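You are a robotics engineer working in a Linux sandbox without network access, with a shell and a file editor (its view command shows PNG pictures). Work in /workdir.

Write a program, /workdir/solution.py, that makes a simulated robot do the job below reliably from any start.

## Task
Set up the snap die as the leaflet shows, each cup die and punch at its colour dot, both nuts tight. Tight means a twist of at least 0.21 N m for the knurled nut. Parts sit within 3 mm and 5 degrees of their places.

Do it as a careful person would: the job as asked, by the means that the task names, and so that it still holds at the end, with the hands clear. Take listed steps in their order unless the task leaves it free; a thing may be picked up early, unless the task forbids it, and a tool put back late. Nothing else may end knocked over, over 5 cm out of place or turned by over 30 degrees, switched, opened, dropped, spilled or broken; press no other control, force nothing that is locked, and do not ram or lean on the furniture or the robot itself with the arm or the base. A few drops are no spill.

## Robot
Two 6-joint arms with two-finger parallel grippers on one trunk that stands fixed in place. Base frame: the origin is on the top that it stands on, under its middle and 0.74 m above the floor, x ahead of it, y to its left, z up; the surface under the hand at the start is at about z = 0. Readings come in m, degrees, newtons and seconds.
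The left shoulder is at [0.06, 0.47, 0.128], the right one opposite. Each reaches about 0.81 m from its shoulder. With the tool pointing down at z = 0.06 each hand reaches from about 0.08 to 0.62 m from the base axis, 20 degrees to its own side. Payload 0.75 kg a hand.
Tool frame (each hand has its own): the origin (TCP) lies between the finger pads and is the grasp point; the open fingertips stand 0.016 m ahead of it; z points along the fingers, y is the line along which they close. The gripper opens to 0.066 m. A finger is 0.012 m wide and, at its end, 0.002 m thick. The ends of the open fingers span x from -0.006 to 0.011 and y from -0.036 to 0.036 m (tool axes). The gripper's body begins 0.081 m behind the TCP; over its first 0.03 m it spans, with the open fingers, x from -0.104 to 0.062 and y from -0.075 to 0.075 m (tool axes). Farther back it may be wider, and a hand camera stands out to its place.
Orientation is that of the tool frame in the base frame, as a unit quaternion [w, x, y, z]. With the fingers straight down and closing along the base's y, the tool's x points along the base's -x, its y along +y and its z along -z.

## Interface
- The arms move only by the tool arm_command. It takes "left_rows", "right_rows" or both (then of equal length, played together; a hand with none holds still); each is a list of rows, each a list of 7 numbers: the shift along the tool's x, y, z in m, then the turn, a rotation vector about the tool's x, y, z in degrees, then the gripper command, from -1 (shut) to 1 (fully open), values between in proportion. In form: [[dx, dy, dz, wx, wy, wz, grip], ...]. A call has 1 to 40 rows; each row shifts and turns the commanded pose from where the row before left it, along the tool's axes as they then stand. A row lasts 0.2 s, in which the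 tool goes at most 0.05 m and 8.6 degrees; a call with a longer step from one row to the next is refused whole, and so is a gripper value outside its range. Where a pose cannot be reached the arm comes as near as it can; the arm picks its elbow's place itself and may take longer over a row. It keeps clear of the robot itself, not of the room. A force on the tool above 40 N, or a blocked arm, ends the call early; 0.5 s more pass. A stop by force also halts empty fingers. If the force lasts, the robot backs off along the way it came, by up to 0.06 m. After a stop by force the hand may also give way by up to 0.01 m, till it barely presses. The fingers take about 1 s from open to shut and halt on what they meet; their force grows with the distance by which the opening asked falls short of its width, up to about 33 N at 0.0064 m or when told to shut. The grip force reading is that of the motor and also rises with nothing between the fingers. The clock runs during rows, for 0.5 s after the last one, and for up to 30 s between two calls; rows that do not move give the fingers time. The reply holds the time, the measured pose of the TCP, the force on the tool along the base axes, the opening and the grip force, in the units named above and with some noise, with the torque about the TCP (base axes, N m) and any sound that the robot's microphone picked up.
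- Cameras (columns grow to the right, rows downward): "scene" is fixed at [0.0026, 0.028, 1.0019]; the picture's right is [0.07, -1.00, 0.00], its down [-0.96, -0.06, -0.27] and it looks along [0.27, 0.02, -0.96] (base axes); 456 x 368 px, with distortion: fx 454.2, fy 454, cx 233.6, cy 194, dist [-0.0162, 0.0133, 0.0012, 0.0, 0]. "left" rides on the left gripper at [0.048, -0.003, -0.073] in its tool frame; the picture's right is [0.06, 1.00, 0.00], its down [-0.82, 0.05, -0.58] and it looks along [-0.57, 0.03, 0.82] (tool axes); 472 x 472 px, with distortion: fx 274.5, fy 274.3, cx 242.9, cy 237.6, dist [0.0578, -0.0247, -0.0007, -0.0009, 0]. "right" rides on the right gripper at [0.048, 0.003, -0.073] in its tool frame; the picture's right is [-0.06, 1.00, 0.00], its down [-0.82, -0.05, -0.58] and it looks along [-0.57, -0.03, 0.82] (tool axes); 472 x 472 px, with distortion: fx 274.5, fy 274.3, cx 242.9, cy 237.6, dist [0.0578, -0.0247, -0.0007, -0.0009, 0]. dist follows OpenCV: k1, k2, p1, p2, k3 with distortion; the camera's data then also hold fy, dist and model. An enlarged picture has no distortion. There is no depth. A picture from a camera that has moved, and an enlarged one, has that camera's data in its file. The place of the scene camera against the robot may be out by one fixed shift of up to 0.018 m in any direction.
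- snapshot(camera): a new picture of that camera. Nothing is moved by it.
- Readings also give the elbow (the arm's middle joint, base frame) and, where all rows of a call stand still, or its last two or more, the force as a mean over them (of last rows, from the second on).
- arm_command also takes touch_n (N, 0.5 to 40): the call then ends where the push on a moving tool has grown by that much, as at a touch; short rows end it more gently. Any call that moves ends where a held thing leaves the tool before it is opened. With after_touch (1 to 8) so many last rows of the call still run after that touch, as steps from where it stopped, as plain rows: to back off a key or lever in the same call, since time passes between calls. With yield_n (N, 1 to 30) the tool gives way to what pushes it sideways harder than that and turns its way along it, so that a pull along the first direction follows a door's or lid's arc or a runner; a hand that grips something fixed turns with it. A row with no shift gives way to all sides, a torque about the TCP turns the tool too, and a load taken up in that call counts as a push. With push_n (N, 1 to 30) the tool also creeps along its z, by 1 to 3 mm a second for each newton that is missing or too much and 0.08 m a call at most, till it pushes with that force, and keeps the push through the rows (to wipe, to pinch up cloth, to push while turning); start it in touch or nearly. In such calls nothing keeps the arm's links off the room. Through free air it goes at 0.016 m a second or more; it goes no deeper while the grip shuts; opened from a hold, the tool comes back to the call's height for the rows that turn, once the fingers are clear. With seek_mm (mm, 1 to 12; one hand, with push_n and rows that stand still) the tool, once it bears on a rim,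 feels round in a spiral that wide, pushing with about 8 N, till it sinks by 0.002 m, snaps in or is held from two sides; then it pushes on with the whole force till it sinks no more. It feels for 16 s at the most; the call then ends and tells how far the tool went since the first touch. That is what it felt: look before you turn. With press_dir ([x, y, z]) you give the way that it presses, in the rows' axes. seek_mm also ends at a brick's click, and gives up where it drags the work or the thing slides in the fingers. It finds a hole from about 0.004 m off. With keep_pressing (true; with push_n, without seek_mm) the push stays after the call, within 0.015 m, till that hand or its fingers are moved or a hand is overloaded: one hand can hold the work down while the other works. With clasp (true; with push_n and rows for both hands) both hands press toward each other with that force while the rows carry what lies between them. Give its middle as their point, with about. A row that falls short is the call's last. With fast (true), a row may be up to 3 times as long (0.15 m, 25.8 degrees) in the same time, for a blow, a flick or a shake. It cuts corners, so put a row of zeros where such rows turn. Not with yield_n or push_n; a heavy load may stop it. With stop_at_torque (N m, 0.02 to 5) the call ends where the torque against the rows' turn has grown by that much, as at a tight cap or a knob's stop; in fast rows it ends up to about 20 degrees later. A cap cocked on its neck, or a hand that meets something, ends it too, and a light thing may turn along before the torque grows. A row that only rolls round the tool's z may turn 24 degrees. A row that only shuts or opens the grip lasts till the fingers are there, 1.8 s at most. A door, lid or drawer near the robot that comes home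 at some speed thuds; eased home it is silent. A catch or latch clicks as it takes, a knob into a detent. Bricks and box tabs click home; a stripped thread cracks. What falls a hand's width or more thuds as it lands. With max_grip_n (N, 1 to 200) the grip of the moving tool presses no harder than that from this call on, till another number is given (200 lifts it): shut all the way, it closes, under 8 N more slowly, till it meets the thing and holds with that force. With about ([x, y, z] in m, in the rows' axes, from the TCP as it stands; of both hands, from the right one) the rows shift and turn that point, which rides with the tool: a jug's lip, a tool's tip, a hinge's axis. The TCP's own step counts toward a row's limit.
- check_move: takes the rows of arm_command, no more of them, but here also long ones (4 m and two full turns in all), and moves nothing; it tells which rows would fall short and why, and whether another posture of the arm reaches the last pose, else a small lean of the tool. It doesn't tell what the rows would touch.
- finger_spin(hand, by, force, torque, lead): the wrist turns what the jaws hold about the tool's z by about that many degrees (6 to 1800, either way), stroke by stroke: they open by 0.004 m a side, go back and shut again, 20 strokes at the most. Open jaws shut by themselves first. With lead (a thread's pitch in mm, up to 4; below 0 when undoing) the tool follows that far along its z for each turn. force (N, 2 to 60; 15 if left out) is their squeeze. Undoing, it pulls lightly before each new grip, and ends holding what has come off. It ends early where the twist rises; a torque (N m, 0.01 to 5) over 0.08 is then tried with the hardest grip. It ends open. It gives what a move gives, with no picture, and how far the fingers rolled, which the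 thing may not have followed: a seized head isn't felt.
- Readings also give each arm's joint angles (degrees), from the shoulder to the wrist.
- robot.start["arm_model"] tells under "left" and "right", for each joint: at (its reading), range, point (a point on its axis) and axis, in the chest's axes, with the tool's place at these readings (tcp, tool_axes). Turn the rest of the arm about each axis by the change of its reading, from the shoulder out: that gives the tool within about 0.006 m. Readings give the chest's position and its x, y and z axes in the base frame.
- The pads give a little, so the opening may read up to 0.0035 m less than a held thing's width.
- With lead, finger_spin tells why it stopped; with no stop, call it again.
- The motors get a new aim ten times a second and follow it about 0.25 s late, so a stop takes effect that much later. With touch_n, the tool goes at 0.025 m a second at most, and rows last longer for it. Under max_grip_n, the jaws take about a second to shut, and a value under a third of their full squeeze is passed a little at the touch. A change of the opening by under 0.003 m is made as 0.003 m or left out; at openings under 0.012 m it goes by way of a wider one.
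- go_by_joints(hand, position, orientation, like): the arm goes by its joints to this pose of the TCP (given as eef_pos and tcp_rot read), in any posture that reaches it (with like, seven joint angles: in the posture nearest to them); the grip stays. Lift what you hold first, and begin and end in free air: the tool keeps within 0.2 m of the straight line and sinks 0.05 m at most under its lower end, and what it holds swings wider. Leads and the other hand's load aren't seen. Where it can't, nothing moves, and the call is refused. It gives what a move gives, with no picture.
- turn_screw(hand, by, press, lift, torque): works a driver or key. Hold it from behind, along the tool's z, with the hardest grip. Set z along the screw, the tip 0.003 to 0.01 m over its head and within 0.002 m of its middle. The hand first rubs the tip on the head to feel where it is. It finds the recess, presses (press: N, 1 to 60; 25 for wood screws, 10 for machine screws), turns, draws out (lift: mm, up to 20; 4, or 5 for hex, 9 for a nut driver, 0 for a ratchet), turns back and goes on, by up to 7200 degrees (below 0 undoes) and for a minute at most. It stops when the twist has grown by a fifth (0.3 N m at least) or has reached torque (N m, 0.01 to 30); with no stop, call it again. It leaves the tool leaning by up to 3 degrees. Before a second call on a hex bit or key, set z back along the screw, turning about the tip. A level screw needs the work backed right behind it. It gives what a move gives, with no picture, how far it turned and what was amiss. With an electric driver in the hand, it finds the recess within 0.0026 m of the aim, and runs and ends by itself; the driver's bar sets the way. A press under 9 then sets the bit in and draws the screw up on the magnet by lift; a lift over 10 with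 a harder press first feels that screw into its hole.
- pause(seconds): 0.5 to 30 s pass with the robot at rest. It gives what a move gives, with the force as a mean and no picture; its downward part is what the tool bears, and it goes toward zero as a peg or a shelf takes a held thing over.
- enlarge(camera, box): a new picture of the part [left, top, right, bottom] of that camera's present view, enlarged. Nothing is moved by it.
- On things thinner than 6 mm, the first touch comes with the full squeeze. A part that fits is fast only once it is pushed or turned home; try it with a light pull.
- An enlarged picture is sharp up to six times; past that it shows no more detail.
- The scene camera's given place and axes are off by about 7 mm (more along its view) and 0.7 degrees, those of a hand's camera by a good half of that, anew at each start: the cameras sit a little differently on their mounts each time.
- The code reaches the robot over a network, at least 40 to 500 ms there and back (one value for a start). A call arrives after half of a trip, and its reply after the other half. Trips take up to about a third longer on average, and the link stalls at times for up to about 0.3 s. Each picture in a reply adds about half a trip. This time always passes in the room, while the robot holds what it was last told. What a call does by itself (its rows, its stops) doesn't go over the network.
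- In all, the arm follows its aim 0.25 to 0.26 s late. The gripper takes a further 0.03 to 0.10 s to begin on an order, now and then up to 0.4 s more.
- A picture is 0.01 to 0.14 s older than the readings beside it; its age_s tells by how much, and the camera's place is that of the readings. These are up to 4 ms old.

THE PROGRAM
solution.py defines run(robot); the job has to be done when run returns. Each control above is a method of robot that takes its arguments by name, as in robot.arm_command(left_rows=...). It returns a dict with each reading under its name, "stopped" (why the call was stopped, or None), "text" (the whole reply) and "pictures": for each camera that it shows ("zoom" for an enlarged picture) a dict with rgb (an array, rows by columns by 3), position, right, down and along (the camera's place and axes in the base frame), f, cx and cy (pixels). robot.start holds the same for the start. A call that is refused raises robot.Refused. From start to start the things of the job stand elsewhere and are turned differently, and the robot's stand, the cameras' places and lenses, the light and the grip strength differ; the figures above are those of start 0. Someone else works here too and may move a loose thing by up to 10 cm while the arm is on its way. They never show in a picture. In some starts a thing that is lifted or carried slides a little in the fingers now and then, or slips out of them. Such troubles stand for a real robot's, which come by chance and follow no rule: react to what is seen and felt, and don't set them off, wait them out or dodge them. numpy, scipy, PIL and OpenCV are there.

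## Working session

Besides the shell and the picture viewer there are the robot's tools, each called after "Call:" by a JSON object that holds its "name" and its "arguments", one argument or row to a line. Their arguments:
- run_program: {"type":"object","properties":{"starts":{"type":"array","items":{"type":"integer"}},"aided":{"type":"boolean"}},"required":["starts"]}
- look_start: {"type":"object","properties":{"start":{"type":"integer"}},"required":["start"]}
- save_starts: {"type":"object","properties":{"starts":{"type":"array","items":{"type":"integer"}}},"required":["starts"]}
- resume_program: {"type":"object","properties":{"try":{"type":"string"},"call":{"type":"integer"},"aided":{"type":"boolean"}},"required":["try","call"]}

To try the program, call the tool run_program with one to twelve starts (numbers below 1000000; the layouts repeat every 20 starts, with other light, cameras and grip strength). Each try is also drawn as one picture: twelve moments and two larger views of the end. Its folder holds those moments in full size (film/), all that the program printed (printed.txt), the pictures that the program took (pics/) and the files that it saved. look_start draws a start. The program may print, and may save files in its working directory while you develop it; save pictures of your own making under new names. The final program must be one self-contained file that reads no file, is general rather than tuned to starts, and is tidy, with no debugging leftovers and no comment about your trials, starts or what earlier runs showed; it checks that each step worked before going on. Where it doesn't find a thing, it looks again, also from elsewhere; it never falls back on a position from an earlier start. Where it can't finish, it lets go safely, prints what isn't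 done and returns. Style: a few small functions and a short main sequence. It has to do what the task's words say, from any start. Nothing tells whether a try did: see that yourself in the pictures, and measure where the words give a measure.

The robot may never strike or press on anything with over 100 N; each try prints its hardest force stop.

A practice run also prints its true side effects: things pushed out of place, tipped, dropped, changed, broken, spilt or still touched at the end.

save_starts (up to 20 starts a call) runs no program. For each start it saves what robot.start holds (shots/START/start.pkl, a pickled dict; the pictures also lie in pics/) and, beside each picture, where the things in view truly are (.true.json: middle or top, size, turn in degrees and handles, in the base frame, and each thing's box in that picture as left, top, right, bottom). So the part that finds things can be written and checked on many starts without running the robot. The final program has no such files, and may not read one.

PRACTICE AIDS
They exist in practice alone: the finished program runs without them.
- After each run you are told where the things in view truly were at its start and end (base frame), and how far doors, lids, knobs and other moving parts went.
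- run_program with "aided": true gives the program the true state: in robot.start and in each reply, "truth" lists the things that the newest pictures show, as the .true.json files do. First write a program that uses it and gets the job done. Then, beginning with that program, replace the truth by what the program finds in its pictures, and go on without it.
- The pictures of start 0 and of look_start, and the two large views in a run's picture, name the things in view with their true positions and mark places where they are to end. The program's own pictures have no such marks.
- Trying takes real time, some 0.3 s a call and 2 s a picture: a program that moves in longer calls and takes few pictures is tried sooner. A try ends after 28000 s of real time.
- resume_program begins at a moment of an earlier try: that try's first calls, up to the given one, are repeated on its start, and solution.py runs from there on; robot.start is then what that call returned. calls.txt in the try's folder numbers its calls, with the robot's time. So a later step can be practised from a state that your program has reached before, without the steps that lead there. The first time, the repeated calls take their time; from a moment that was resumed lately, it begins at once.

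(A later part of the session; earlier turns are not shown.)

```bash
cd /workdir && cat src/h_job.py | head -420
```

```text
# ---------------------------------------------------------------- handling a part

NUT_GRIP_HEIGHT = 22
# Twists as the wrist reads them, with about 0.05 N m of its own friction: what will do, and what is aimed at.
TIGHT_ENOUGH, FULLY_TIGHT = .29, .36


def close_views(bench, arm, part, tool, jaws):
    """Views of the part from behind and above the hold at tool, one after the other."""
    for back, up, swing in ((35, 45, 0), (35, 55, 50), (35, 55, -50), (35, 90, 0), (0, 45, 0), (0, 90, 40)):
        pose = moved(tool, np.r_[back * tool[:2, 0], up, 0, 0, 0])
        pose = shift(*tool[:3, 3]) @ turn(z=swing) @ shift(*-tool[:3, 3]) @ pose
        if arm.strain(pose) < np.inf and bench.clearance([shift(z=z) @ pose for z in (0, 25, 50)], jaws) > 6:
            bench.go(arm, pose, jaws)
            yield arm.view_of(arm.picture())


def inspect(bench, arm, part, tool):
    """Takes a close look at the part; if it isn't there, sees whether it lies nearby."""
    views = []
    for view in close_views(bench, arm, part, tool, FULL_OPENING):
        views.append(bench.covered(view, part))
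        kept = track(view, part, 10)
        others = [other for other in sightings([view], part, part.middle(), 45) if bench.has_room(part, other.pose)]
        found = max([kept._replace(score=kept.score + .06)] + others, key=lambda sighting: sighting.score)
        note("inspect", found.score, kept.score, truth_error(bench, part, settled(view, part, found.pose))); shot(view, part, found.pose, "inspect")  #D
        if found.score > .55:
            part.pose = settled(view, part, found.pose)
            return
        if len(views) == 3 or len(views) == 2 and found.score < .25:
            break
    bench.mistakes.append((part.name, part.middle()))
    part.pose = None
    bench.find(views)
    raise Trouble("it is not where it was")


def pick_up(bench, arm, part, hold):
    bench.go(arm, shift(z=24) @ hold.tool, hold.jaws)
    view = bench.covered(arm.view_of(arm.picture()), part)
    found = track(view, part, 6)
    note("track", found.score, truth_error(bench, part, settled(view, part, found.pose))); shot(view, part, found.pose, "track")  #D
    if found.score > .45:
        part.pose = settled(view, part, found.pose)
    elif found.score < .2:
        raise Trouble("it is not under the hand")
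    change = shift(*part.middle() - part.middle(hold.pose)) if part.body.round else part.pose @ inv(hold.pose)
    tool, pose = change @ hold.tool, change @ hold.pose
    arm.reach(shift(z=14) @ tool, (3, 0, 12), 1.2)
    part.bad_holds.append(tool)
    free = arm.line(shift(z=1) @ tool, 6, touch_n=12)
    note("grasp", gap(arm.pose(), tool))  #D
    if free and gap(arm.pose(), tool)[2] < -2:
        free = arm.line(tool, 3, touch_n=8)
    if not free or gap(arm.pose(), tool)[2] < -3.5:
        raise Trouble("the fingers met something")
    grasp = inv(arm.pose()) @ pose
    centred = (inv(tool) @ pose @ shift(z=part.grip_level))[:3, :3], apply(grasp, (0, 0, part.grip_level)) * (1, 0, 1)
    arm.set_jaws(0)
    if not arm.fits_jaws(part):
        arm.set_jaws(hold.jaws)
        raise Trouble("the grip missed")
    arm.held, part.pose, part.bad_holds = part, None, []
    arm.grasp = arm.first_grasp = pose_of(*centred) @ shift(z=-part.grip_level)
    arm.line(shift(z=30) @ arm.pose(), 10)
    note("lifted", arm.opening, amounts_of(arm.grasp)[:3])  #D
    arm.check_grip()


def measure_grasp(arm, view):
    """Sees how the held part sits between the fingers: as it was taken, slid down, or swung."""
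    part, tool = arm.held, arm.pose()
    taken = tool @ arm.first_grasp
    pinch = pose_of(hand_pose((0, 0, 0), np.degrees(np.arctan2(-tool[0, 1], tool[1, 1])))[:3, :3],
                    apply(taken, (0, 0, part.grip_level)))
    fits = []
    for swing, slide in [(0, slide) for slide in range(-6, 17, 3)] + list(product((-24, -16, -8, 8, 16, 24), (-5, 0, 5))):
        if part.body.round or abs(swing) < 10:
            start = pinch @ motion((0, 0, slide, 0, swing, 0)) @ inv(pinch) @ taken
            doubt = np.array((1, .3, 1.2, .5, 1.2, .5) if part.body.round else (1.5, .3, 2, part.width / 15, 3, .7))
            fit = fit_edges([view], part.solids, start, doubt * np.where(swing, (2, 1, 1, 1, 3, 1), 1), (5, 3, 2, 2), pinch)
            overlap = match_paint(view, part, fit.pose, 0).overlap if part.body.round else 1
            fits.append(fit._replace(merit=fit.merit * overlap ** 2 * (.8 if swing else .9 if slide else 1)))
    fit = max(fits, key=lambda fit: fit.merit)
    note("inhand", fit.share, fit.merit, amounts_of(inv(pinch) @ fit.pose @ inv(taken) @ pinch)); shot(view, part, fit.pose, "inhand")  #D
    keep_case(arm, view)  #D
    if fit.share > .3:
        arm.grasp = inv(tool) @ fit.pose


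def held_at(arm, attitude, place):
    """The tool's pose that has the held part at this place, in this attitude."""
    return pose_of(attitude[:3, :3], place) @ inv(arm.grasp)


def foot_level(arm):
    return arm.held.bottom(arm.pose() @ arm.grasp)


def line_up(bench, arm, attitude, place):
    """Brings the held part over a place on the die, by sight."""
    def goal(up=0, back=0):
        return bench.base @ held_at(arm, attitude, place + (-back, 0, up))

    if arm.held.kind == "punch plate":
        arm.travel(goal(20, 55))
        bench.take_bearings(arm, arm.view_of(arm.picture()))
    arm.travel(goal(12))
    for _ in range(4):
        view = arm.view_of(arm.picture())
        measure_grasp(arm, view)
        bench.take_bearings(arm, view)
        error = gap(arm.pose() @ arm.grasp, goal() @ arm.grasp)
        note("lineup", error, truth_held(bench, arm))  #D
        if norm(error * (1, 1, .25, .5, .5, .7)) < 1.1:
            break
        if error[2] > 4 or norm(error[3:]) > 4:
            arm.approach(goal(10))
        arm.reach(goal(), arm.grasp[:3, 3])
        arm.check_grip()


def lower(arm, level, force):
    """Moves straight down till the held part's foot is at the level or touches something."""
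    arm.line(shift(z=level - foot_level(arm)) @ arm.pose(), 5, touch_n=force)
    note("lower", arm.reply["stopped"] is not None, (arm.pose() @ arm.grasp)[:3, 3], np.array(arm.reply[arm.side + "_wrist_force"]))  #D
    arm.check_grip()


def let_go(arm):
    part = arm.held
    part.pose, arm.held = arm.pose() @ arm.grasp, None
    arm.set_jaws(part.width + RELEASE_SPARE)
    arm.line(shift(z=30) @ arm.pose(), 15)


def insert(bench, arm, attitude, seat):
    """Lowers the held part onto its seat; tells whether it went on. Where it meets a rim it looks and tries again,
    later a little to one side."""
    part = arm.held
    for x, y in [(0, 0)] * 3 + [(1, 0), (-1, 0), (0, 1), (0, -1), (1.3, 1.3), (-1.3, -1.3), (-1.3, 1.3), (1.3, -1.3)]:
        line_up(bench, arm, attitude, np.array([seat[0] + x, seat[1] + y, part.entry_level + 5]))
        lower(arm, bench.base[2, 3] + part.release_level, 8)
        if part.caught_level < foot_level(arm) < part.entry_level - 4:
            lower(arm, bench.base[2, 3] + part.release_level, 10)
        if foot_level(arm) <= part.caught_level:
            return True
    return False


def set_down(arm, goal):
    arm.travel(shift(z=25) @ goal @ inv(arm.grasp))
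    measure_grasp(arm, arm.view_of(arm.picture()))
    arm.reach(shift(z=7) @ goal @ inv(arm.grasp), within=1)
    lower(arm, arm.held.bottom(goal) - 2, 6)
    let_go(arm)


def sits_at(part, pose, place, across, up):
    """Whether the part at pose is that near to its place, either way round."""
    ends = np.outer((1, -1), (0, 0, 6) if part.body.round else (0, .7 * part.body.half[1], 0)) + part.body.middle
    seen, meant = apply(pose, ends), apply(place, ends)
    errors = [seen - meant] + [seen - meant[::-1]] * (part.kind not in ("cup die", "punch", "nut"))
    return any(norm(error[:, :2], axis=1).max() < across and abs(error[:, 2]).max() < up for error in errors)


def is_seated(bench, arm, part, seat):
    """Looks whether the part sits at its seat, all the way down. If not, its pose is what was seen of it."""
    found, above = Sighting(0, None), pose_of(arm.pose()[:3, :3], apply(bench.base, seat + (0, 0, part.grip_level + 12)))
    for view in islice(close_views(bench, arm, part, above, arm.jaws), 3):
        bench.take_bearings(arm, copy.deepcopy(view))
        bench.covered(view, part)
        place = bench.base @ shift(*seat)
        fit = max((fit_edges([view], part.solids, shift(z=up) @ place, (.4, .4, 3, .7, .7, .7)) for up in (0, 4, 8, 14)),
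                  key=lambda fit: fit.merit - .2 * norm(fit.pose[:3, 3] - place[:3, 3]))
        found = rate([view], part, fit)
        note("seated", fit.share, found.score, gap(place, fit.pose), truth_error(bench, part, place)); shot(view, part, fit.pose, "seated")  #D
        if found.score + fit.share > .8 and sits_at(part, fit.pose, place, 2.5, 3):
            return True
    part.pose = found.pose if found.score > .4 else None
    return False


def grip_nut(arm, nut, over, wrist, aside=0):
    """Turns the open hand to this wrist angle and takes a fresh grip on the nut. The jaws centre the hand on it,
    which corrects over, the pose above its post."""
    arm.set_jaws(nut.width + PICK_SPARE)
    arm.roll(wrist - arm.angles[5])
    goal = over @ turn(z=arm.angles[5] - arm.angles_for(over)[5]) @ shift(x=-aside)
    arm.reach(goal, within=1.1, in_height=2)
    arm.relax()
    arm.set_jaws(0)
    note("  grip", gap(arm.pose(), goal)[:3], arm.opening, arm.reply[arm.side + "_gripper_force"], arm.twist, nut_truth(arm))  #D
    if not arm.fits_jaws(nut):
        raise Trouble("the grip missed it on its post")
    over[:2, 3] += .6 * goal[:2, 1] * apply(inv(goal), arm.pose()[:3, 3])[1]


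def runs_freely(arm, nut, over):
    """Gives the nut one long stroke; tells whether it went all the way without the twist rising."""
    grip_nut(arm, nut, over, -150)
    free = arm.roll(300, stop_at_torque=.12)
    note("stroke", arm.angles[5] + 150, free, gap(arm.pose(), over)[:3], arm.opening, arm.twist, nut_truth(arm))  #D
    return free


def twists_tight(arm, nut, over, wrist):
    """Twists the nut a few degrees at a time; tells whether the twist got high enough."""
    grip_nut(arm, nut, over, wrist, aside=2)
    twists = [0]
    while len(twists) < 14 and max(twists) < FULLY_TIGHT and not TIGHT_ENOUGH < max(twists) > twists[-1] + .06:
        arm.roll(3)
        twists.append(arm.twist)
    note("twist", np.array(twists) * 100, gap(arm.pose(), over)[:3], nut_truth(arm))  #D
    return max(twists) > TIGHT_ENOUGH


def tighten(bench, nut, seat):
    """Runs the nut down and twists it till it has proved tight in two grips; returns the arm that did it."""
    def pose_for(arm):
        pose = bench.base @ hand_pose(np.add(seat, (0, 0, NUT_GRIP_HEIGHT)), 0)
        return pose @ turn(z=-arm.angles_for(pose)[5])

    arm = min(bench.arms, key=lambda arm: arm.strain(pose_for(arm)))
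    bench.go(arm, shift(z=25) @ pose_for(arm), nut.width + PICK_SPARE)
    bench.take_bearings(arm, arm.view_of(arm.picture()))
    over, proofs = pose_for(arm), 0
    arm.reach(over, within=1.1, in_height=2)
    try:
        for count in range(18):
            if proofs or not runs_freely(arm, nut, over):
                proofs += twists_tight(arm, nut, over, (-60, 20)[count % 2])
            if proofs == 2:
                return arm
        raise Trouble("it did not get tight")
    finally:
        arm.set_jaws(nut.width + PICK_SPARE)
        arm.line(shift(z=30) @ arm.pose(), 15)


def carry(bench, part, seat):
    """Takes the part one move nearer to its seat; returns the arm that has put it on, if one has."""
    move = plan(bench.arms, part, bench.base @ shift(*seat), bench.things(part))
    if not move.arm:
        raise Trouble("there is no way to take it and bring it to its place")
    arm = move.arm
    note("move", arm.side, move.to_seat, move.cost, move.pick.tool[:3, 3], move.pick.tool[2, :3], move.place.tool[:3, 3], move.place.tool[2, :3])  #D
    goal = pose_of((move.place.tool @ inv(move.pick.tool) @ move.pick.pose)[:3, :3], move.place.pose[:3, 3])
    pick_up(bench, arm, part, move.pick)
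    if not move.to_seat:
        return set_down(arm, goal)
    if not insert(bench, arm, inv(bench.base) @ goal, seat):
        set_down(arm, move.pick.pose)
        raise Trouble("it did not go in")
    let_go(arm)
    return arm


def attempt(bench, part, seat):
    """Looks at the part and does the next thing that it needs; tells whether it sits right now."""
    move = plan(bench.arms, part, bench.base @ shift(*seat), bench.things(part))
    arm = move.arm or bench.arms[int(part.middle()[1] < 0)]
    inspect(bench, arm, part, move.pick.tool if move.arm else hand_pose(part.middle() + (0, 0, 20), -60 * arm.sign))
    if not sits_at(part, part.pose, bench.base @ shift(*seat), 3.5, 12 if part.kind == "nut" else 2.5):
        arm = carry(bench, part, seat)
    if arm and part.kind == "nut":
        arm = tighten(bench, part, seat)
    if arm and not is_seated(bench, arm, part, seat):
        raise Trouble("it does not sit right")
    return arm is not None


def free_hands(bench):
    """After a trouble: notes where a part was lost, and puts down what a hand still holds."""
    for arm in bench.arms:
        if arm.held and arm.fits_jaws(arm.held):
            arm.line(shift(z=-foot_level(arm)) @ arm.pose(), 5, touch_n=6)
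            let_go(arm)
        elif arm.held:
            arm.held.last_place, arm.held = arm.pose()[:3, 3], None


def install(bench, part, x, y):
    seat = np.array([x, y, part.seat_level], float)
    for _ in range(12):
        try:
            if part.pose is None:
                bench.search(part)
            part.last_place = part.middle()
            note("==", part.name, part.last_place)  #D
            if attempt(bench, part, seat):
                bench.loose.remove(part)
                bench.fitted[part] = seat
                return
        except Trouble as trouble:
            print(f"{part.name}: {trouble}")
            note("TROUBLE", trouble)  #D
            free_hands(bench)
    raise Trouble(f"the {part.name} could not be put in its place")


def stages(bench):
    """The leaflet's steps in their order, each a part with its place: those under the plate, then the rest."""
    def parts(kind):
        return sorted((part for part in bench.loose if part.kind == kind),
                      key=lambda part: 0 if part.pose is None else -part.pose[1, 3])

    return ([(part, DIE_X, bench.dots[part.colour]) for part in parts("cup die")]
            + [(parts("edge guide")[0], PIN_X, 0)]
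            + [(part, DIE_X, y) for part, y in zip(parts("spring"), POST_YS)],
            [(parts("punch plate")[0], DIE_X, 0)]
            + [(part, DIE_X, bench.dots[part.colour]) for part in parts("punch")]
            + [(part, DIE_X, y) for part, y in zip(parts("nut"), POST_YS)])


def build(bench, steps):
    """Installs the parts in order, looks the die over and puts back what has come out."""
    for _ in range(3):
        for part, x, y in steps:
            if part.kind == DEV.get("stop"): raise Trouble("dev stop")  #D
            if part.kind not in DEV.get("only", part.kind): bench.fitted.setdefault(part, np.array([0, 0, -500.])); continue  #D
            if part not in bench.fitted:
                install(bench, part, x, y)
        bench.check_die()
        if all(part in bench.fitted for part, _, _ in steps):
            return
    raise Trouble("a part does not stay in its place")


def run(robot):
    try: return run_(watch(robot))  #D
    except Exception: note("CRASH", traceback.format_exc()); print("CRASH", traceback.format_exc()[-300:]); return  #D
    finally: finish()  #D
def run_(robot):  #D
    bench = Bench(robot)
    DEV["bench"] = bench  #D
    try:
        bench.survey()
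        for steps in stages(bench):
            build(bench, steps)
    except Trouble as trouble:
        print(f"Stopped: {trouble}.")
    for arm in bench.arms:
        bench.park(arm)
    print(f"Not in place: {', '.join(part.name for part in bench.loose)}." if bench.loose else "The snap die is set up.")
```

```bash
cd /workdir && cat src/g_bench.py src/f_plan.py
```

```text
# ---------------------------------------------------------------- looking at the bench

# Places (x, y, z, heading, lean) of the left hand; the right hand takes their mirror images.
PARKING = (-90, 370, 200, -30, 0)
BOLSTER_LOOKS = [(-45, 130, 200, -55, 0), (50, 90, 160, -130, 0), (-10, 70, 150, -80, 10), (10, 70, 150, -10, -10)]
SURVEY_LOOKS = [(-140, 100, 210, 0, -15), (-140, 220, 170, -100, -15), (60, 300, 170, -60, -15),
                (-40, 260, 170, 0, -10), (-100, 300, 170, 20, -15), (-40, 320, 170, -130, 0)]
FURTHER_LOOKS = [(-150, 300, 190, 0, 0), (-170, 330, 170, -100, 0), (80, 220, 170, -150, 0), (60, 140, 170, -20, 0),
                 (-120, 120, 170, -140, 0), (-190, 200, 190, -40, 0)]
DIE_LOOK = (-125, 70, 165, -15, 0)
COLOURS = ("red", "yellow", "green")


class Bench:
    """What is known of the scene: the die as far as it is built, its pose, the loose parts and the arms."""

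    def __init__(self, robot):
        self.arms = [Arm(robot, side) for side in ("left", "right")]
        self.base, self.parked, self.dots, self.fitted, self.mistakes = np.eye(4), set(), {}, {}, []
        self.loose = ([Part("punch plate", "dark"), Part("edge guide", "yellow")]
                      + [Part("spring", "blue") for _ in POST_YS] + [Part("punch", colour) for colour in COLOURS]
                      + [Part("nut", "yellow") for _ in POST_YS] + [Part("cup die", colour) for colour in COLOURS])

    @property
    def die(self):
        return BOLSTER + [solid.shifted(seat) for part, seat in self.fitted.items() for solid in part.solids]

    def loose_things(self, but=None):
        return [(part.solids, part.pose) for part in self.loose if part is not but and part.pose is not None]

    def things(self, but=None):
        return SURROUNDINGS + [(HOLDERS, np.eye(4)), (self.die, self.base)] + self.loose_things(but)

    def has_room(self, part, pose):
        """Whether no other part is known to be where this one would be."""
        others = self.loose_things(part) + [(other.solids, self.base @ shift(*seat)) for other, seat in self.fitted.items()]
        return distances(others, part.middle(pose)[None])[0] > 3

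    def trust(self, part, pose):
        """Less than 1 where a closer look has shown before that such a part is not there."""
        return .6 ** sum(name == part.name and norm(place - part.middle(pose)) < 15 for name, place in self.mistakes)

    def covered(self, view, but=None):
        for solids, pose in self.things(but):
            view.cover(solids, pose)
        return view

    def clearance(self, poses, jaws):
        points, room = hand_points(jaws)
        return (distances(self.things(), np.array([apply(pose, points) for pose in poses])) - room).min()

    def go(self, arm, goal, jaws):
        """Moves the empty hand: straight if that is short and clear, else over everything."""
        self.make_way_for(arm)
        path = between(arm.pose(), goal, 10, 5)
        if len(path) < 12 and self.clearance(path, max(jaws, arm.jaws)) > 2 and max(map(arm.strain, path)) < np.inf:
            arm.jaws = jaws
            arm.approach(goal)
        else:
            arm.travel(goal, jaws)

    def visit(self, arm, goal):
        """Goes to a pose high above everything; tells whether the hand got there."""
        for _ in range(2):
            try:
                arm.travel(goal, FULL_OPENING)
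                return True
            except Trouble as trouble:
                print(f"{arm.side} arm: {trouble}")
        return False

    def park(self, arm):
        if arm not in self.parked and self.visit(arm, mirrored(arm, PARKING)):
            self.parked.add(arm)

    def make_way_for(self, arm):
        self.park(self.arms[arm.side == "left"])
        self.parked.discard(arm)

    def picture_from(self, arm, goal):
        self.make_way_for(arm)
        self.visit(arm, goal)
        return arm.picture()

    def learn_from(self, arm, picture, search=False):
        """Improves the arm's calibration if the picture shows enough of the die."""
        view = arm.view_of(picture)
        fits = [fit_edges([view], self.die, np.eye(4), np.repeat((5, 1.5), 3))] + ([search_bolster(view)] if search else [])
        fit = max(fits, key=lambda fit: fit.merit)
        note("learn", arm.side, fit.share, fit.merit, amounts_of(fit.pose), quiet=True)  #D
        if fit.share > .45 and fit.merit > 40:
            arm.calibration.learn(picture["reading"], inv(fit.pose) @ view.camera @ inv(arm.mount), fit.information)

    def calibrate(self, arm):
        """Looks at the bolster from several sides; returns the pictures."""
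        pictures = []
        for spot in BOLSTER_LOOKS + FURTHER_LOOKS[3:]:
            if len(arm.calibration.sightings) < len(BOLSTER_LOOKS):
                pictures.append(self.picture_from(arm, mirrored(arm, spot)))
                self.learn_from(arm, pictures[-1], search=True)
        if len(arm.calibration.sightings) < 3:
            raise Trouble("the bolster was not found")
        arm.mount = fit_fingers(pictures, arm.mount, arm.opening)
        arm.calibration.sightings.clear()
        for picture in pictures:
            self.learn_from(arm, picture, search=True)
        grey = np.array(list(product((10, 15, 35), (-60, -20, 0, 20, 60), [BOLSTER_TOP])), float)
        shades = np.vstack([sample(view.rgb, view.pixels(grey)[None])[0][view.shows(grey)]
                            for view in map(arm.view_of, pictures)])
        arm.white = np.median(shades / shades.mean(1, keepdims=True), 0)
        return pictures

    def take_bearings(self, arm, view):
        """Refits the die's pose, for it is loose and may creep; tells whether the view shows enough of it."""
        for solids, pose in self.loose_things() + ([(arm.held.solids, arm.pose() @ arm.grasp)] if arm.held else []):
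            view.cover(solids, pose)
        starts = [np.eye(4), shift(x=3), shift(x=-3), shift(y=3), shift(y=-3), turn(z=3), turn(z=-3)]
        level = shift(z=-self.base[2, 3]) @ self.base
        fit = max((fit_edges([view], self.die, level @ start, (2, 2, 1, .05, .05, 1)) for start in starts),
                  key=lambda fit: fit.merit - 2 * norm(amounts_of(inv(self.base) @ fit.pose)))
        note("die", fit.share, fit.merit, amounts_of(fit.pose)); shot(view, self.die, fit.pose, "die")  #D
        if fit.share > .4 and fit.merit > 15:
            self.base = shift(*fit.pose[:3, 3]) @ turn(z=amounts_of(fit.pose)[5])
        return fit.share > .4 and fit.merit > 15

    def read_dots(self, views):
        """Gives each colour the hole whose dot shows it."""
        votes = {colour: sum(view.paint_at(colour, view.pixels(DOTS)[None])[0] * view.shows(DOTS)
                             for view in views) for colour in COLOURS}
        order = max(permutations(range(3)), key=lambda order: sum(votes[c][i] for c, i in zip(COLOURS, order)))
        self.dots = {colour: DIE_YS[index] for colour, index in zip(COLOURS, order)}

    def find(self, views):
        """Gives poses to the missing parts that the views show, the surest first."""
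        missing = [part for part in self.loose if part.pose is None]
        views = [self.covered(view) for view in views]
        kinds = {part.name: part for part in missing}
        found = [(score * self.trust(part, pose), pose, name)
                 for name, part in kinds.items() for score, pose in sightings(views, part)]
        for score, pose, name in sorted(found, key=lambda entry: -entry[0]):
            part = next((part for part in missing if part.name == name and part.pose is None), None)
            if part and score > .33 and self.has_room(part, pose) and overlap_in(views, part, pose) > .33:
                part.pose = pose
                for view in views:
                    view.cover(part.solids, pose, 2, 30)
                note("find", name, score, truth_error(self, part, pose), quiet=True)  #D

    def survey(self):
        """Calibrates both arms, reads the colour dots and finds the parts."""
        pictures = []
        for arm in self.arms:
            taken = self.calibrate(arm)
            for spot in SURVEY_LOOKS:
                taken.append(self.picture_from(arm, mirrored(arm, spot)))
                self.learn_from(arm, taken[-1])
            pictures += [(arm, picture) for picture in taken]
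        views = [arm.view_of(picture) for arm, picture in pictures]
        self.read_dots(views)
        self.find(views)

    def check_die(self):
        """Looks at the die with both hands; a part that has left its place counts as loose again."""
        views = []
        for arm in sorted(self.arms, key=lambda arm: arm in self.parked):
            views.append(arm.view_of(self.picture_from(arm, mirrored(arm, DIE_LOOK))))
            self.take_bearings(arm, copy.deepcopy(views[-1]))
        for part, seat in list(self.fitted.items()):
            del self.fitted[part]
            pose = self.base @ shift(*seat)
            matches = [match_paint(self.covered(copy.deepcopy(view)), part, pose, 3) for view in views]
            note("check", part.name, *[np.array([m.overlap, m.shown]) * 100 for m in matches], truth_error(self, part, pose))  #D
            if part.kind != "punch plate" and max((match.overlap for match in matches if match.shown > .35), default=1) < .3:
                part.pose = pose
                self.loose.append(part)
            else:
                self.fitted[part] = seat

    def search(self, part):
        """Looks for a part that is not where it was: around its last place, then all over."""
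        arms = sorted(self.arms, key=lambda arm: -arm.sign * part.last_place[1])
        near = [shift(*part.last_place[:2], 170) @ turn(z=heading) @ shift(x=-back) @ hand_pose((0, 0, 0), 0, -10)
                for heading, back in product((0, -70, 70, 140, -140), (10, 60))]
        rounds = [(arm, sorted((pose for pose in near if arm.strain(pose) < 1.5 and self.clearance([pose], FULL_OPENING) > 8),
                               key=arm.strain)[:6:2]) for arm in arms]
        rounds += [(arm, [mirrored(arm, spot) for spot in spots]) for arm, spots in
                   product(arms, (SURVEY_LOOKS + BOLSTER_LOOKS[:2], FURTHER_LOOKS + BOLSTER_LOOKS[2:]))]
        for arm, poses in rounds:
            if part.pose is None:
                self.find([arm.view_of(self.picture_from(arm, pose)) for pose in poses])
        if part.pose is None:
            raise Trouble("it was not found")


def mirrored(arm, spot):
    x, y, z, heading, lean = spot
    return hand_pose((x, y * arm.sign, z), heading * arm.sign, lean)


# ---------------------------------------------------------------- choosing grips

PICK_SPARE, RELEASE_SPARE, LEAST_SPARE = 14, 10, 7
Hold = namedtuple("Hold", "cost tool pose jaws")
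Move = namedtuple("Move", "cost arm pick place to_seat")


def grips_on(part):
    """Tool poses in the part's frame, each under a name; grips of one name sit alike in the hand."""
    pinch, pitches = shift(x=-3, z=-12), np.arange(-180, 180, 7.5)
    if part.body.round:
        sides = [(0, turn(z=spin)) for spin in range(0, 360, 10)]
    else:
        rolls = {"edge guide": (0, 90), "punch plate": (0, 15, -15)}[part.kind]
        sides = [((roll, spin), turn(y=roll) @ turn(z=spin)) for roll in rolls for spin in (90, -90)]
    return ([(name, pitch) for name, _ in sides for pitch in pitches],
            np.array([shift(z=part.grip_level) @ side @ turn(y=180 - pitch) @ pinch
                      for _, side in sides for pitch in pitches]))


def holds_at(arm, part, pose, things, rise, spares):
    """The best hold under each grip's name for this arm on the part at pose. The hand has to reach it and the
    rise above it, and to be clear of the things on its way down, with the jaws wider than the part by a spare."""
    names, grips = grips_on(part)
    facing, options, holds = arm.reading[:3, 1], [], {}
    for name, tool in zip(names, pose @ grips):
        if tool[2, 2] < (-.62 if tool[2, 3] < 50 else -.35) and abs(tool[2, 1]) < .45:
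            tool = shift(z=min(3, 5 * abs(tool[2, 0]))) @ tool
            cost = max(arm.strain(tool), arm.strain(shift(z=rise) @ tool))
            cost += 5 * (1 + tool[2, 2]) + 4 * tool[2, 1] ** 2 + 3 * max(0, tool[2, 0]) + .05 * (1 - tool[:3, 1] @ facing)
            cost += 1.5 * sum(norm(gap(tool, bad)) < 25 for bad in part.bad_holds)
            options += [(cost + 2 * rank, name, tool, spare) for rank, spare in enumerate(spares)]
    hands = {spare: hand_points(part.width + spare) for spare in spares}
    for cost, name, tool, spare in sorted(options, key=lambda option: option[0]):
        if cost < (holds[name].cost if name in holds else np.inf):
            points, room = hands[spare]
            cloud = apply(tool, points) + np.outer((0, 14, 30, 55, 85), (0, 0, 1))[:, None]
            if (cloud[0, :, 2] - room - floor_under(cloud[0])).min() > 0:
                clear = (distances(things, cloud) - room).min()
                cost += 3 * ramp(clear, 7, -3) ** 2 + 3 * (clear < 0)
                if clear > -3 and cost < (holds[name].cost if name in holds else np.inf):
                    holds[name] = Hold(cost, tool, pose, part.width + spare)
    return holds


def best_holds(tables):
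    """Joins tables of holds, keeping the best under each name."""
    return dict(sorted((entry for table in tables for entry in table.items()), key=lambda entry: -entry[1].cost))


def seat_holds(arm, part, seat, things):
    ways = [np.eye(4)] if part.body.round else [np.eye(4), turn(z=180)]
    if part.kind in ("spring", "edge guide"):
        ways += [part.tilted(way, y=180) for way in ways]
    rise = part.entry_level - part.seat_level + 15
    holds = best_holds(holds_at(arm, part, shift(z=5) @ seat @ way, things, rise, [RELEASE_SPARE]) for way in ways)
    return {(side, pitch): hold._replace(cost=hold.cost + 4 * ramp(180 - slant(hold.tool), 25, 45))
            for (side, pitch), hold in holds.items() if not (part.kind == "punch plate" and side[0])}


def resting_places(part, things):
    """Free places on the board to put the part down on, in each of the ways that could help."""
    headings = [turn(z=yaw) for yaw in range(0, 360, 45)]
    if part.body.round:
        lying = [heading @ turn(y=83 if part.kind == "punch" else 90) for heading in headings]
        attitudes = [np.eye(4)] + (lying if slant(part.pose) > 45 else [])
    elif 45 < slant(part.pose) < 135:
        attitudes = [yaw @ way for yaw in headings for way in (turn(x=90), turn(x=-90), turn(y=90), turn(y=-90), np.eye(4))]
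    else:
        upper = turn(y=180 * (slant(part.pose) > 90))
        attitudes = [yaw @ turn(y=roll) @ upper for yaw in headings
                     for roll in (0, 15, -15)[:3 if abs(part.pose[2, 0]) > .14 else 1]]
    for attitude, side in product(attitudes, (-120, 0, 120)):
        poses = [shift(x, y, BOARD_TOP - part.bottom(attitude)) @ shift(*-part.middle(attitude)[:2])
                 @ attitude for x in (-100, -80, -60, 75) for y in range(side - 45, side + 46, 15)]
        clear = distances(things, np.array([apply(pose, part.points) for pose in poses])).min(1)
        merit = np.minimum(clear, 38) - [abs(pose[1, 3] - side) * .1 + abs(pose[0, 3] + 85) * .03 for pose in poses]
        if clear[merit.argmax()] > 14:
            yield poses[merit.argmax()]


def cheapest(starts, ends, extra, to_seat):
    """The cheapest move of one arm with one grip from a table of holds to another."""
    return min((Move(hold.cost + ends[arm][name].cost + extra, arm, hold, ends[arm][name], to_seat)
                for arm in starts for name, hold in starts[arm].items() if name in ends[arm]),
               key=lambda move: move.cost, default=Move(np.inf, None, None, None, False))


def plan(arms, part, seat, things):
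    """The next move toward the seat: straight there, or by way of a place where the part can be taken anew."""
    def holds(pose, *spares):
        return {arm: holds_at(arm, part, pose, things, 35, (PICK_SPARE, *spares)) for arm in arms}

    here, seats = holds(part.pose, LEAST_SPARE), {arm: seat_holds(arm, part, seat, things) for arm in arms}
    moves = [cheapest(here, seats, 0, True)]
    if moves[0].cost > 2.5:
        stops = [holds(pose) for pose in resting_places(part, things)]
        onward = [cheapest(stop, seats, 0, True).cost for stop in stops]
        onward = [min([cost] + [cheapest(stop, other, 2.5 + rest, False).cost for other, rest in zip(stops, onward)])
                  for stop, cost in zip(stops, onward)]
        moves += [cheapest(here, stop, 2.5 + rest, False) for stop, rest in zip(stops, onward)]
    return min(moves, key=lambda move: move.cost)
```

```bash
cd /workdir && cat src/a_shapes.py src/d_find.py
```

```text
"""Sets up the snap die: cup dies, edge guide, springs, punch plate, punches and nuts.

Lengths are in mm and angles in degrees. The world frame lies on the table under the middle of
the bolster, x away from the robot, y to its left. A pose is a 4 x 4 matrix.
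"""
import copy
from collections import namedtuple
from itertools import combinations, islice, permutations, product

import cv2
import numpy as np
from numpy.linalg import inv, norm
from scipy.fft import irfft2, next_fast_len, rfft2
from scipy.optimize import least_squares
from scipy.spatial.transform import Rotation


# ---------------------------------------------------------------- poses

def pose_of(axes, place):
    pose = np.eye(4)
    pose[:3, :3], pose[:3, 3] = axes, place
    return pose


def motion(amounts):
    """The pose for a shift and a rotation vector, six numbers in all."""
    return pose_of(cv2.Rodrigues(np.radians(np.array(amounts[3:], float)))[0], amounts[:3])


def amounts_of(pose):
    return np.r_[pose[:3, 3], Rotation.from_matrix(pose[:3, :3]).as_rotvec(degrees=True)]


def shift(x=0, y=0, z=0):
    return pose_of(np.eye(3), (x, y, z))


def turn(x=0, y=0, z=0):
    return motion((0, 0, 0, x, y, z))


def apply(pose, points):
    return np.asarray(points, float) @ pose[:3, :3].T + pose[:3, 3]


def gap(pose, goal):
    """The shift and the turn, along the world's axes, that bring pose to goal."""
    return amounts_of(pose_of(goal[:3, :3] @ pose[:3, :3].T, goal[:3, 3] - pose[:3, 3]))


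def moved(pose, amounts):
    return pose_of(motion(amounts)[:3, :3] @ pose[:3, :3], pose[:3, 3] + amounts[:3])


def between(start, end, stride, angle=8):
    """Poses on the straight way from start to end, at most stride and angle apart, without the start."""
    step = amounts_of(inv(start) @ end)
    count = int(max(norm(step[:3]) / stride, norm(step[3:]) / angle)) + 1
    return [start @ motion(step * (index + 1) / count) for index in range(count)]


def ramp(values, zero, one):
    return np.clip((values - zero) / (one - zero), 0, 1)


def slant(pose):
    """The angle between the pose's z and the vertical."""
    return np.degrees(np.arccos(np.clip(pose[2, 2], -1, 1)))


def hand_pose(place, heading, lean=0):
    """Fingers down, the camera looking along heading, the tips leaning that way by lean."""
    return shift(*place) @ turn(z=heading) @ turn(y=180 - lean)


# ---------------------------------------------------------------- shapes

class Solid:
    """An upright cylinder (one radius) or box (two half widths). A flat one is a hole or a mark."""

    def __init__(self, paint, size, bottom, top=None, x=0, y=0):
        top = bottom if top is None else top
        self.paint, self.round, self.flat = paint, np.isscalar(size), top == bottom
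        self.middle = np.array([x, y, (bottom + top) / 2])
        self.half = np.r_[np.ones(2) * size, max((top - bottom) / 2, .05)]

    def outline(self, eye):
        """Points on the edges that could show from eye, and the edges' directions."""
        wide, long, high = self.half
        lines, pieces = [], []
        if self.round:
            angle = np.linspace(0, 2 * np.pi, int(8 + 2.4 * wide), endpoint=False)
            ring = np.c_[np.cos(angle), np.sin(angle), 0 * angle]
            pieces = [(wide * ring + (0, 0, z), np.cross(ring, (0, 0, 1)))
                      for z in ([0] if self.flat else [high, -high])]
            x, y, _ = eye - self.middle
            spread = np.arccos(min(1, wide / max(np.hypot(x, y), 1e-6)))
            if spread > 0 and high > 1:
                lines = [(np.array([wide * np.cos(a), wide * np.sin(a), 0]), 2)
                         for a in np.arctan2(y, x) + np.array([spread, -spread])]
        else:
            lines = [(np.roll((0, a, b), axis) * self.half, axis)
                     for axis, a, b in product(range(3), (1, -1), (1, -1))]
        for middle, axis in lines:
            count = int(max(2, min(self.half[axis] * .7, 10 + self.half[axis] * .2)))
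            along = np.tile(np.eye(3)[axis], (count, 1))
            steps = (np.arange(count)[:, None] + .5) / count * 2 - 1
            pieces.append((middle + along * steps * self.half[axis], along))
        return self.middle + np.vstack([p for p, _ in pieces]), np.vstack([d for _, d in pieces])

    def entry(self, eye, rays, margin=0):
        """How many ray lengths from eye each ray enters the solid; infinite where it misses."""
        start, half, rays = eye - self.middle, self.half + margin, np.ascontiguousarray(rays.T)
        with np.errstate(divide="ignore", invalid="ignore"):
            one, two = (-half - start)[:, None] / rays, (half - start)[:, None] / rays
            near, far = np.minimum(one, two), np.maximum(one, two)
            if self.round:
                a, b = rays[0] ** 2 + rays[1] ** 2, start[:2] @ rays[:2]
                root = np.sqrt(b * b - a * (start[:2] @ start[:2] - half[0] ** 2))
                near[0], far[0] = (-b - root) / a, (-b + root) / a
            near, far = near.max(0), far.min(0)
            return np.where((near < far) & (near > 0), near, np.inf)

    def distance(self, points):
        offset = np.abs(points - self.middle)
        if self.round:
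            offset[..., 0], offset[..., 1] = np.hypot(offset[..., 0], offset[..., 1]), 0
        offset -= self.half
        return norm(np.maximum(offset, 0), axis=-1) + np.minimum(offset.max(-1), 0)

    def corners(self):
        return self.middle + self.half * np.array(list(product((1, -1), repeat=3)))

    def shifted(self, place):
        x, y, z = self.middle + place
        high = 0 if self.flat else self.half[2]
        return Solid(self.paint, self.half[0] if self.round else self.half[:2], z - high, z + high, x, y)


def holes(radius, heights, places, x=0):
    return [Solid("dark", radius, z, x=x, y=y) for z in heights for y in places]


BOARD_TOP, BOLSTER_TOP, PLATE_TOP, POST_TOP = 9, 31, 92, 106
DIE_X, DOT_X, PIN_X = -8, -29, 28
DIE_YS, POST_YS, PIN_YS = (34, 0, -34), (85, -85), (38, -38)
DOTS = np.array([(DOT_X, y, BOLSTER_TOP) for y in DIE_YS], float)

BOLSTER = ([Solid("grey", (40, 105), BOARD_TOP, BOLSTER_TOP)]
           + holes(6.3, [BOLSTER_TOP], DIE_YS, DIE_X)
           + [Solid("dot", 5, BOLSTER_TOP, x=DOT_X, y=y) for y in DIE_YS]
           + [Solid("steel", 3, BOLSTER_TOP, 42, PIN_X, y) for y in PIN_YS]
           + [Solid("steel", 6, BOLSTER_TOP, PLATE_TOP, DIE_X, y) for y in POST_YS]
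           + [Solid("steel", 4, PLATE_TOP, POST_TOP - .5, DIE_X, y) for y in POST_YS])


BOARD = Solid("wood", (160, 390), 0, BOARD_TOP, x=30)
HOLDERS = ([Solid("wood", (15, 71), BOARD_TOP, 23, -30, 225), Solid("wood", (15, 75), BOARD_TOP, 49, 70, -260)]
           + [Solid("wood", (25, 4), BOARD_TOP, 17, 120, y) for y in (60, -60)]
           + [Solid("wood", 5, BOARD_TOP, 19, 70, y) for y in (220, 300)])
SUPPORTS = [BOARD, BOLSTER[0], Solid("steel", (18, 102), 76, PLATE_TOP, DIE_X),
            Solid("wood", (15, 71), BOARD_TOP, 12, -30, 225), *HOLDERS[:4]]
SURROUNDINGS = [([Solid("leaflet", (100, 285), 0, 300, x=100)], shift(197) @ turn(y=28)),
                ([Solid("basket", (170, 130), 0, 100, 45, -538)], np.eye(4))]


def solids_of(kind, colour):
    """A part standing on the origin, a bar lying along y. The first solid is the one to grip."""
    return {
        "cup die": [Solid(colour, 9.8, 10.8, 23.3), Solid("steel", 6, .8, 10.8),
                    Solid("lid", 9.8, 23.4), Solid("lid", 9.1, 25)],
        "punch": [Solid(colour, 10.7, 39.9, 50), Solid("steel", 5.9, 2.3, 39.9), Solid("lid", 4.1, 50.1)],
        "spring": [Solid(colour, 10.1, .4, 44.6)] + holes(6.8, (.3, 44.7), [0]),
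        "nut": [Solid(colour, 14.3, 5, 14), Solid(colour, 8, 0, 5)] + holes(4.1, (0, 14), [0]),
        "edge guide": [Solid(colour, (7, 52), 0, 14)] + holes(3.65, (0, 14), PIN_YS),
        "punch plate": [Solid("steel", (18, 102), 0, 16)] + holes(6.5, (0, 16), DIE_YS + POST_YS),
    }[kind]


def floor_under(points):
    return BOARD_TOP * (BOARD.distance(points * (1, 1, 0) + (0, 0, BOARD_TOP / 2)) < 0)


def distances(things, points):
    """How far each point is from the nearest of the things, each a list of solids with its pose."""
    middle = points.reshape(-1, 3).mean(0)
    reach = norm(points - middle, axis=-1).max() + 40
    nearest = np.full(points.shape[:-1], 99.)
    for solids, pose in things:
        back = inv(pose)
        near = [solid for solid in solids if not solid.flat and solid.distance(apply(back, middle)) < reach]
        local = apply(back, points) if near else None
        for solid in near:
            np.minimum(nearest, solid.distance(local), out=nearest)
    return nearest


class Part:
    """A loose part of the kit; its pose is None while it isn't known."""

    # The height of the grip on it; that of its foot as it meets the seat, is safely on it, is let go and sits.
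    LEVELS = {"cup die": (16.5, BOLSTER_TOP, 26.5, 22, 20), "edge guide": (7.5, 43, 37, 32, BOLSTER_TOP),
              "spring": (25, POST_TOP, 70, 33, BOLSTER_TOP), "punch plate": (8, POST_TOP, 82, 76, 76),
              "punch": (42, PLATE_TOP, 72, 58, 53), "nut": (7.5, POST_TOP, 101.5, 96, PLATE_TOP)}

    def __init__(self, kind, colour):
        self.kind, self.colour, self.pose, self.last_place = kind, colour, None, np.zeros(3)
        self.bad_holds = []
        self.name = f"{colour} {kind}" if kind in ("cup die", "punch") else kind
        self.grip_level, self.entry_level, self.caught_level, self.release_level, self.seat_level = self.LEVELS[kind]
        self.solids = solids_of(kind, colour)
        self.body = self.solids[0]
        self.width = 2 * self.body.half[0]
        self.points = np.vstack([solid.outline(solid.middle)[0][::2] for solid in self.solids if solid.paint != "dark"])
        self.points[self.points[:, 2] < 2.5, 2] = 0

    def middle(self, pose=None):
        return apply(self.pose if pose is None else pose, self.body.middle)

    def bottom(self, pose):
        return apply(pose, self.points)[:, 2].min()

    def attitudes(self):
        """The ways in which the part can come to rest; for a bar, the level ones."""
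        if not self.body.round:
            return [turn(z=yaw) for yaw in range(0, 180, 6)]
        lying = {"cup die": [90], "punch": [83], "spring": [90], "nut": [38, 90]}[self.kind]
        standing = [0] if self.kind == "spring" else [0, 180]
        return ([turn(y=tilt) for tilt in standing]
                + [turn(z=yaw) @ turn(y=tilt) for tilt in lying for yaw in range(0, 360, 20)])

    def tilted(self, pose, x=0, y=0):
        return pose @ shift(*self.body.middle) @ turn(x, y) @ shift(*-self.body.middle)


# ---------------------------------------------------------------- finding parts

WORK_AREA = np.array([(-290, -425), (205, 470)])
Match = namedtuple("Match", "overlap shown pose")
Sighting = namedtuple("Sighting", "score pose")


def glare(view, pixels):
    """How much each pixel of a window outshines the window's rim, as polished brass may."""
    green = sample(view.rgb, pixels)[..., 1]
    rim = np.percentile(np.r_[green[0], green[-1], green[:, 0], green[:, -1]], 90)
    return ramp(green - max(float(rim), 185), 6, 18)


def match_paint(view, part, pose, slack):
    """Slides the part, level and by up to slack, to where its colours best cover the picture's."""
    middle = part.middle(pose)
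    depth = view.depths(middle)
    if not 30 < depth < 520 or abs(view.pixels(middle) - view.size / 2).max() > view.size[0] * .7:
        return Match(0, 0, pose)
    scale = view.focus[0] / depth
    corners = np.clip(view.pixels(apply(pose, part.body.corners())), -150, view.size + 150)
    low, high = corners.min(0) - 4 * scale, corners.max(0) + 4 * scale
    step = max(1, np.sqrt(np.prod(high - low)) / (36 if part.body.round else 70))
    depths, spare = view.cast(part.solids, pose, pixel_grid(low, high, step)), int(slack * scale / step + .5)
    front = depths <= depths.min(0, initial=1e6)
    painted, lid = (np.float32(front[[solid.paint == paint for solid in part.solids]].any(0)) * weight
                    for paint, weight in ((part.colour, 1), ("lid", .6)))
    around = cv2.dilate(painted, np.ones((3, 3)), iterations=int(2.5 * scale / step + 1))
    pixels = low + step * pixel_grid((-spare, -spare), np.add(painted.shape[::-1], spare), 1)
    level = (middle[2] + part.body.half[2] - view.camera[2, 3]) / np.minimum(view.rays(pixels)[..., 2], -1e-3)
    valid = np.float32(sample(view.free_depth, pixels, cv2.INTER_NEAREST) > np.minimum(level, depth + 100) - 3)
    seen, steel = (view.paint_at(paint, pixels) * valid for paint in (part.colour, "lid"))
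    if part.kind in ("nut", "edge guide"):
        seen = np.maximum(seen, .85 * glare(view, pixels) * valid)
    size = [next_fast_len(length, True) for length in valid.shape]
    pictures, shapes = rfft2(np.float32([seen, steel, valid]), size), rfft2([painted, lid, around], size).conj()
    sums = irfft2(pictures[[0, 1, 2, 2, 0]] * shapes[[0, 1, 0, 1, 2]], size)
    both, lids, shown, lids_shown, near = np.maximum(sums[:, :2 * spare + 1, :2 * spare + 1], 0)
    area = painted.sum() + lid.sum() + 1
    overlap = (both + np.minimum(lids, 4 * both)) / (.8 * (shown + lids_shown) + .2 * area + near - both)
    best = np.unravel_index(overlap.argmax(), overlap.shape)
    place = view.point_at(view.pixels(middle) + step * (np.array(best[::-1]) - spare), middle[2])
    return Match(float(overlap[best]), float(shown[best] / max(painted.sum(), 150 * (scale / step) ** 2)),
                 shift(*place - middle) @ pose)


def patches(view, colour, around, radius):
    """The middle pixel of each patch of that colour within radius that could belong to a part."""
    _, _, boxes, pixels = cv2.connectedComponentsWithStats(np.uint8((view.paint(colour) > 127) & (view.free_depth > 0)))
    for box, pixel in zip(boxes[1:], pixels[1:]):
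        place = view.point_at(pixel, 25)
        area = box[cv2.CC_STAT_AREA] * (view.depths(place) / view.focus[0]) ** 2
        if (30 < area < (220 if colour == "dark" else 4000) and norm(place - view.camera[:3, 3]) < 420
                and norm(view.point_at(pixel, BOLSTER_TOP) - DOTS, axis=1).min() > 6
                and norm(place[:2] - around[:2]) < radius and view.shows(view.point_at(pixel, 100)[None])[0]
                and (abs(place[:2] - WORK_AREA.mean(0)) < np.ptp(WORK_AREA, axis=0) / 2 + 30).all()):
            yield pixel


def resting_poses(view, part, attitude, pixel):
    """Where the part, turned like this and with its middle on the pixel's ray, could rest."""
    middle = part.middle(attitude)
    height = middle[2] - part.bottom(attitude)
    places, overhang = [view.point_at(pixel, height)], 2 if part.body.round else np.array([30, 60])
    if (abs(places[0] - BOARD.middle)[:2] < BOARD.half[:2] - 10).all():
        places = []
    for solid in SUPPORTS:
        place = view.point_at(pixel, height + solid.middle[2] + solid.half[2])
        if (abs(place - solid.middle)[:2] < solid.half[:2] + overhang).all():
            places.append(place)
    return [shift(*place - middle) @ attitude for place in places or [view.point_at(pixel, height)]]


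def rough_poses(view, part, pixels):
    """The poses of the part that best explain these patches of colour."""
    if part.kind == "punch plate":
        for a, b in combinations([view.point_at(pixel, 30) for pixel in pixels], 2):
            if abs(norm(a - b) - 34) < 5:
                lying = turn(z=np.degrees(np.arctan2(*(a - b)[1::-1])) - 90) @ shift(z=-16)
                yield from (match_paint(view, part, shift(*hole) @ lying, 3) for hole in (a, b))
        return
    for pixel in pixels:
        matches = sorted((match_paint(view, part, pose, 8 if part.body.round else 32) for attitude in part.attitudes()
                          for pose in resting_poses(view, part, attitude, pixel)), key=lambda match: -match.overlap)
        upright = [match for match in matches if slant(match.pose) < 1]
        for match in upright[:2] + [match for match in matches if slant(match.pose) > 1][:2]:
            yield match_paint(view, part, match.pose, 5)


def best_tilt(view, part, pose):
    """Fits the part; a bar may be propped up or lie on its side."""
    frame = pose @ shift(*part.body.middle)
    if part.body.round:
        return fit_edges([view], part.solids, pose, (4, 4, 2.5, 6, 6, 6), frame=frame)
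    tilts = [(0, 0), (0, 20), (0, -20)] + [(9, 0), (-9, 0), (0, 90)] * (part.kind == "edge guide")
    starts = [part.tilted(pose, *tilt) for tilt in tilts]
    starts += [pose @ shift(y=y, z=z) for y in (-3, 3) for z in (-4, 4)]
    return max((fit_edges([view], part.solids, start, np.full(6, 5), (8, 6, 4, 3, 2, 2), frame)
                for start in starts), key=lambda fit: fit.merit)


def overlap_in(views, part, pose):
    """How well the views that show this place bear out that the part is there, from 0 to 1."""
    matches = [match_paint(view, part, pose, 3) for view in views]
    weights = [match.shown * ramp(norm(part.middle(pose) - view.camera[:3, 3]), 520, 150) ** 2
               for match, view in zip(matches, views)]
    return np.dot(weights, [match.overlap for match in matches]) / (sum(weights) + .1)


def rate(views, part, fit):
    return Sighting(overlap_in(views, part, fit.pose) * (.5 + .8 * fit.share), fit.pose)


def sightings(views, part, around=np.zeros(2), radius=600):
    """All the places within radius where the views show something like the part, the best first."""
    found = []
    for view in views:
        known = [view.pixels(part.middle(pose)) for score, pose in found if score > .7]
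        fresh = [pixel for pixel in patches(view, part.colour, around, radius)
                 if all(norm(pixel - other) > 10 for other in known)]
        for match in rough_poses(view, part, fresh):
            place = part.middle(match.pose)
            if (match.overlap > .3 and (np.clip(place[:2], *WORK_AREA) == place[:2]).all()
                    and BOLSTER[0].distance(apply(match.pose, part.points)).min() > -6):
                found.append(rate(views, part, best_tilt(view, part, match.pose)))
    return sorted(found, key=lambda sighting: -sighting.score)


def track(view, part, slack):
    """The part, refitted near its last pose."""
    pose = match_paint(view, part, part.pose, slack).pose
    return rate([view], part, fit_edges([view], part.solids, pose, (3, 3, 1.5, 2, 2, 2), frame=shift(*part.middle(pose))))


def settled(view, part, pose):
    """Takes a part that nearly stands square or nearly rests on something to do so exactly."""
    up = np.eye(3)[abs(pose[2, :3]).argmax()] * np.sign(pose[2, :3])
    lean = np.cross(pose[:3, :3] @ up, (0, 0, 1))
    square = norm(lean) < (.13 * abs(up[2]) if part.body.round else .035)
    attitude = motion(np.r_[0, 0, 0, np.degrees(lean) * square]) @ pose_of(pose[:3, :3], 0)
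    rest = min(resting_poses(view, part, attitude, view.pixels(part.middle(pose))),
               key=lambda rest: norm(part.middle(rest) - part.middle(pose)))
    if norm(part.middle(rest) - part.middle(pose)) > 7 or not (square or part.body.round):
        return shift(z=max(0, -part.bottom(pose))) @ pose
    tilt = .2 if square else 2
    return fit_edges([view], part.solids, rest, (3, 3, .4, tilt, tilt, 3), (4, 3, 2, 2), shift(*part.middle(rest))).pose
```

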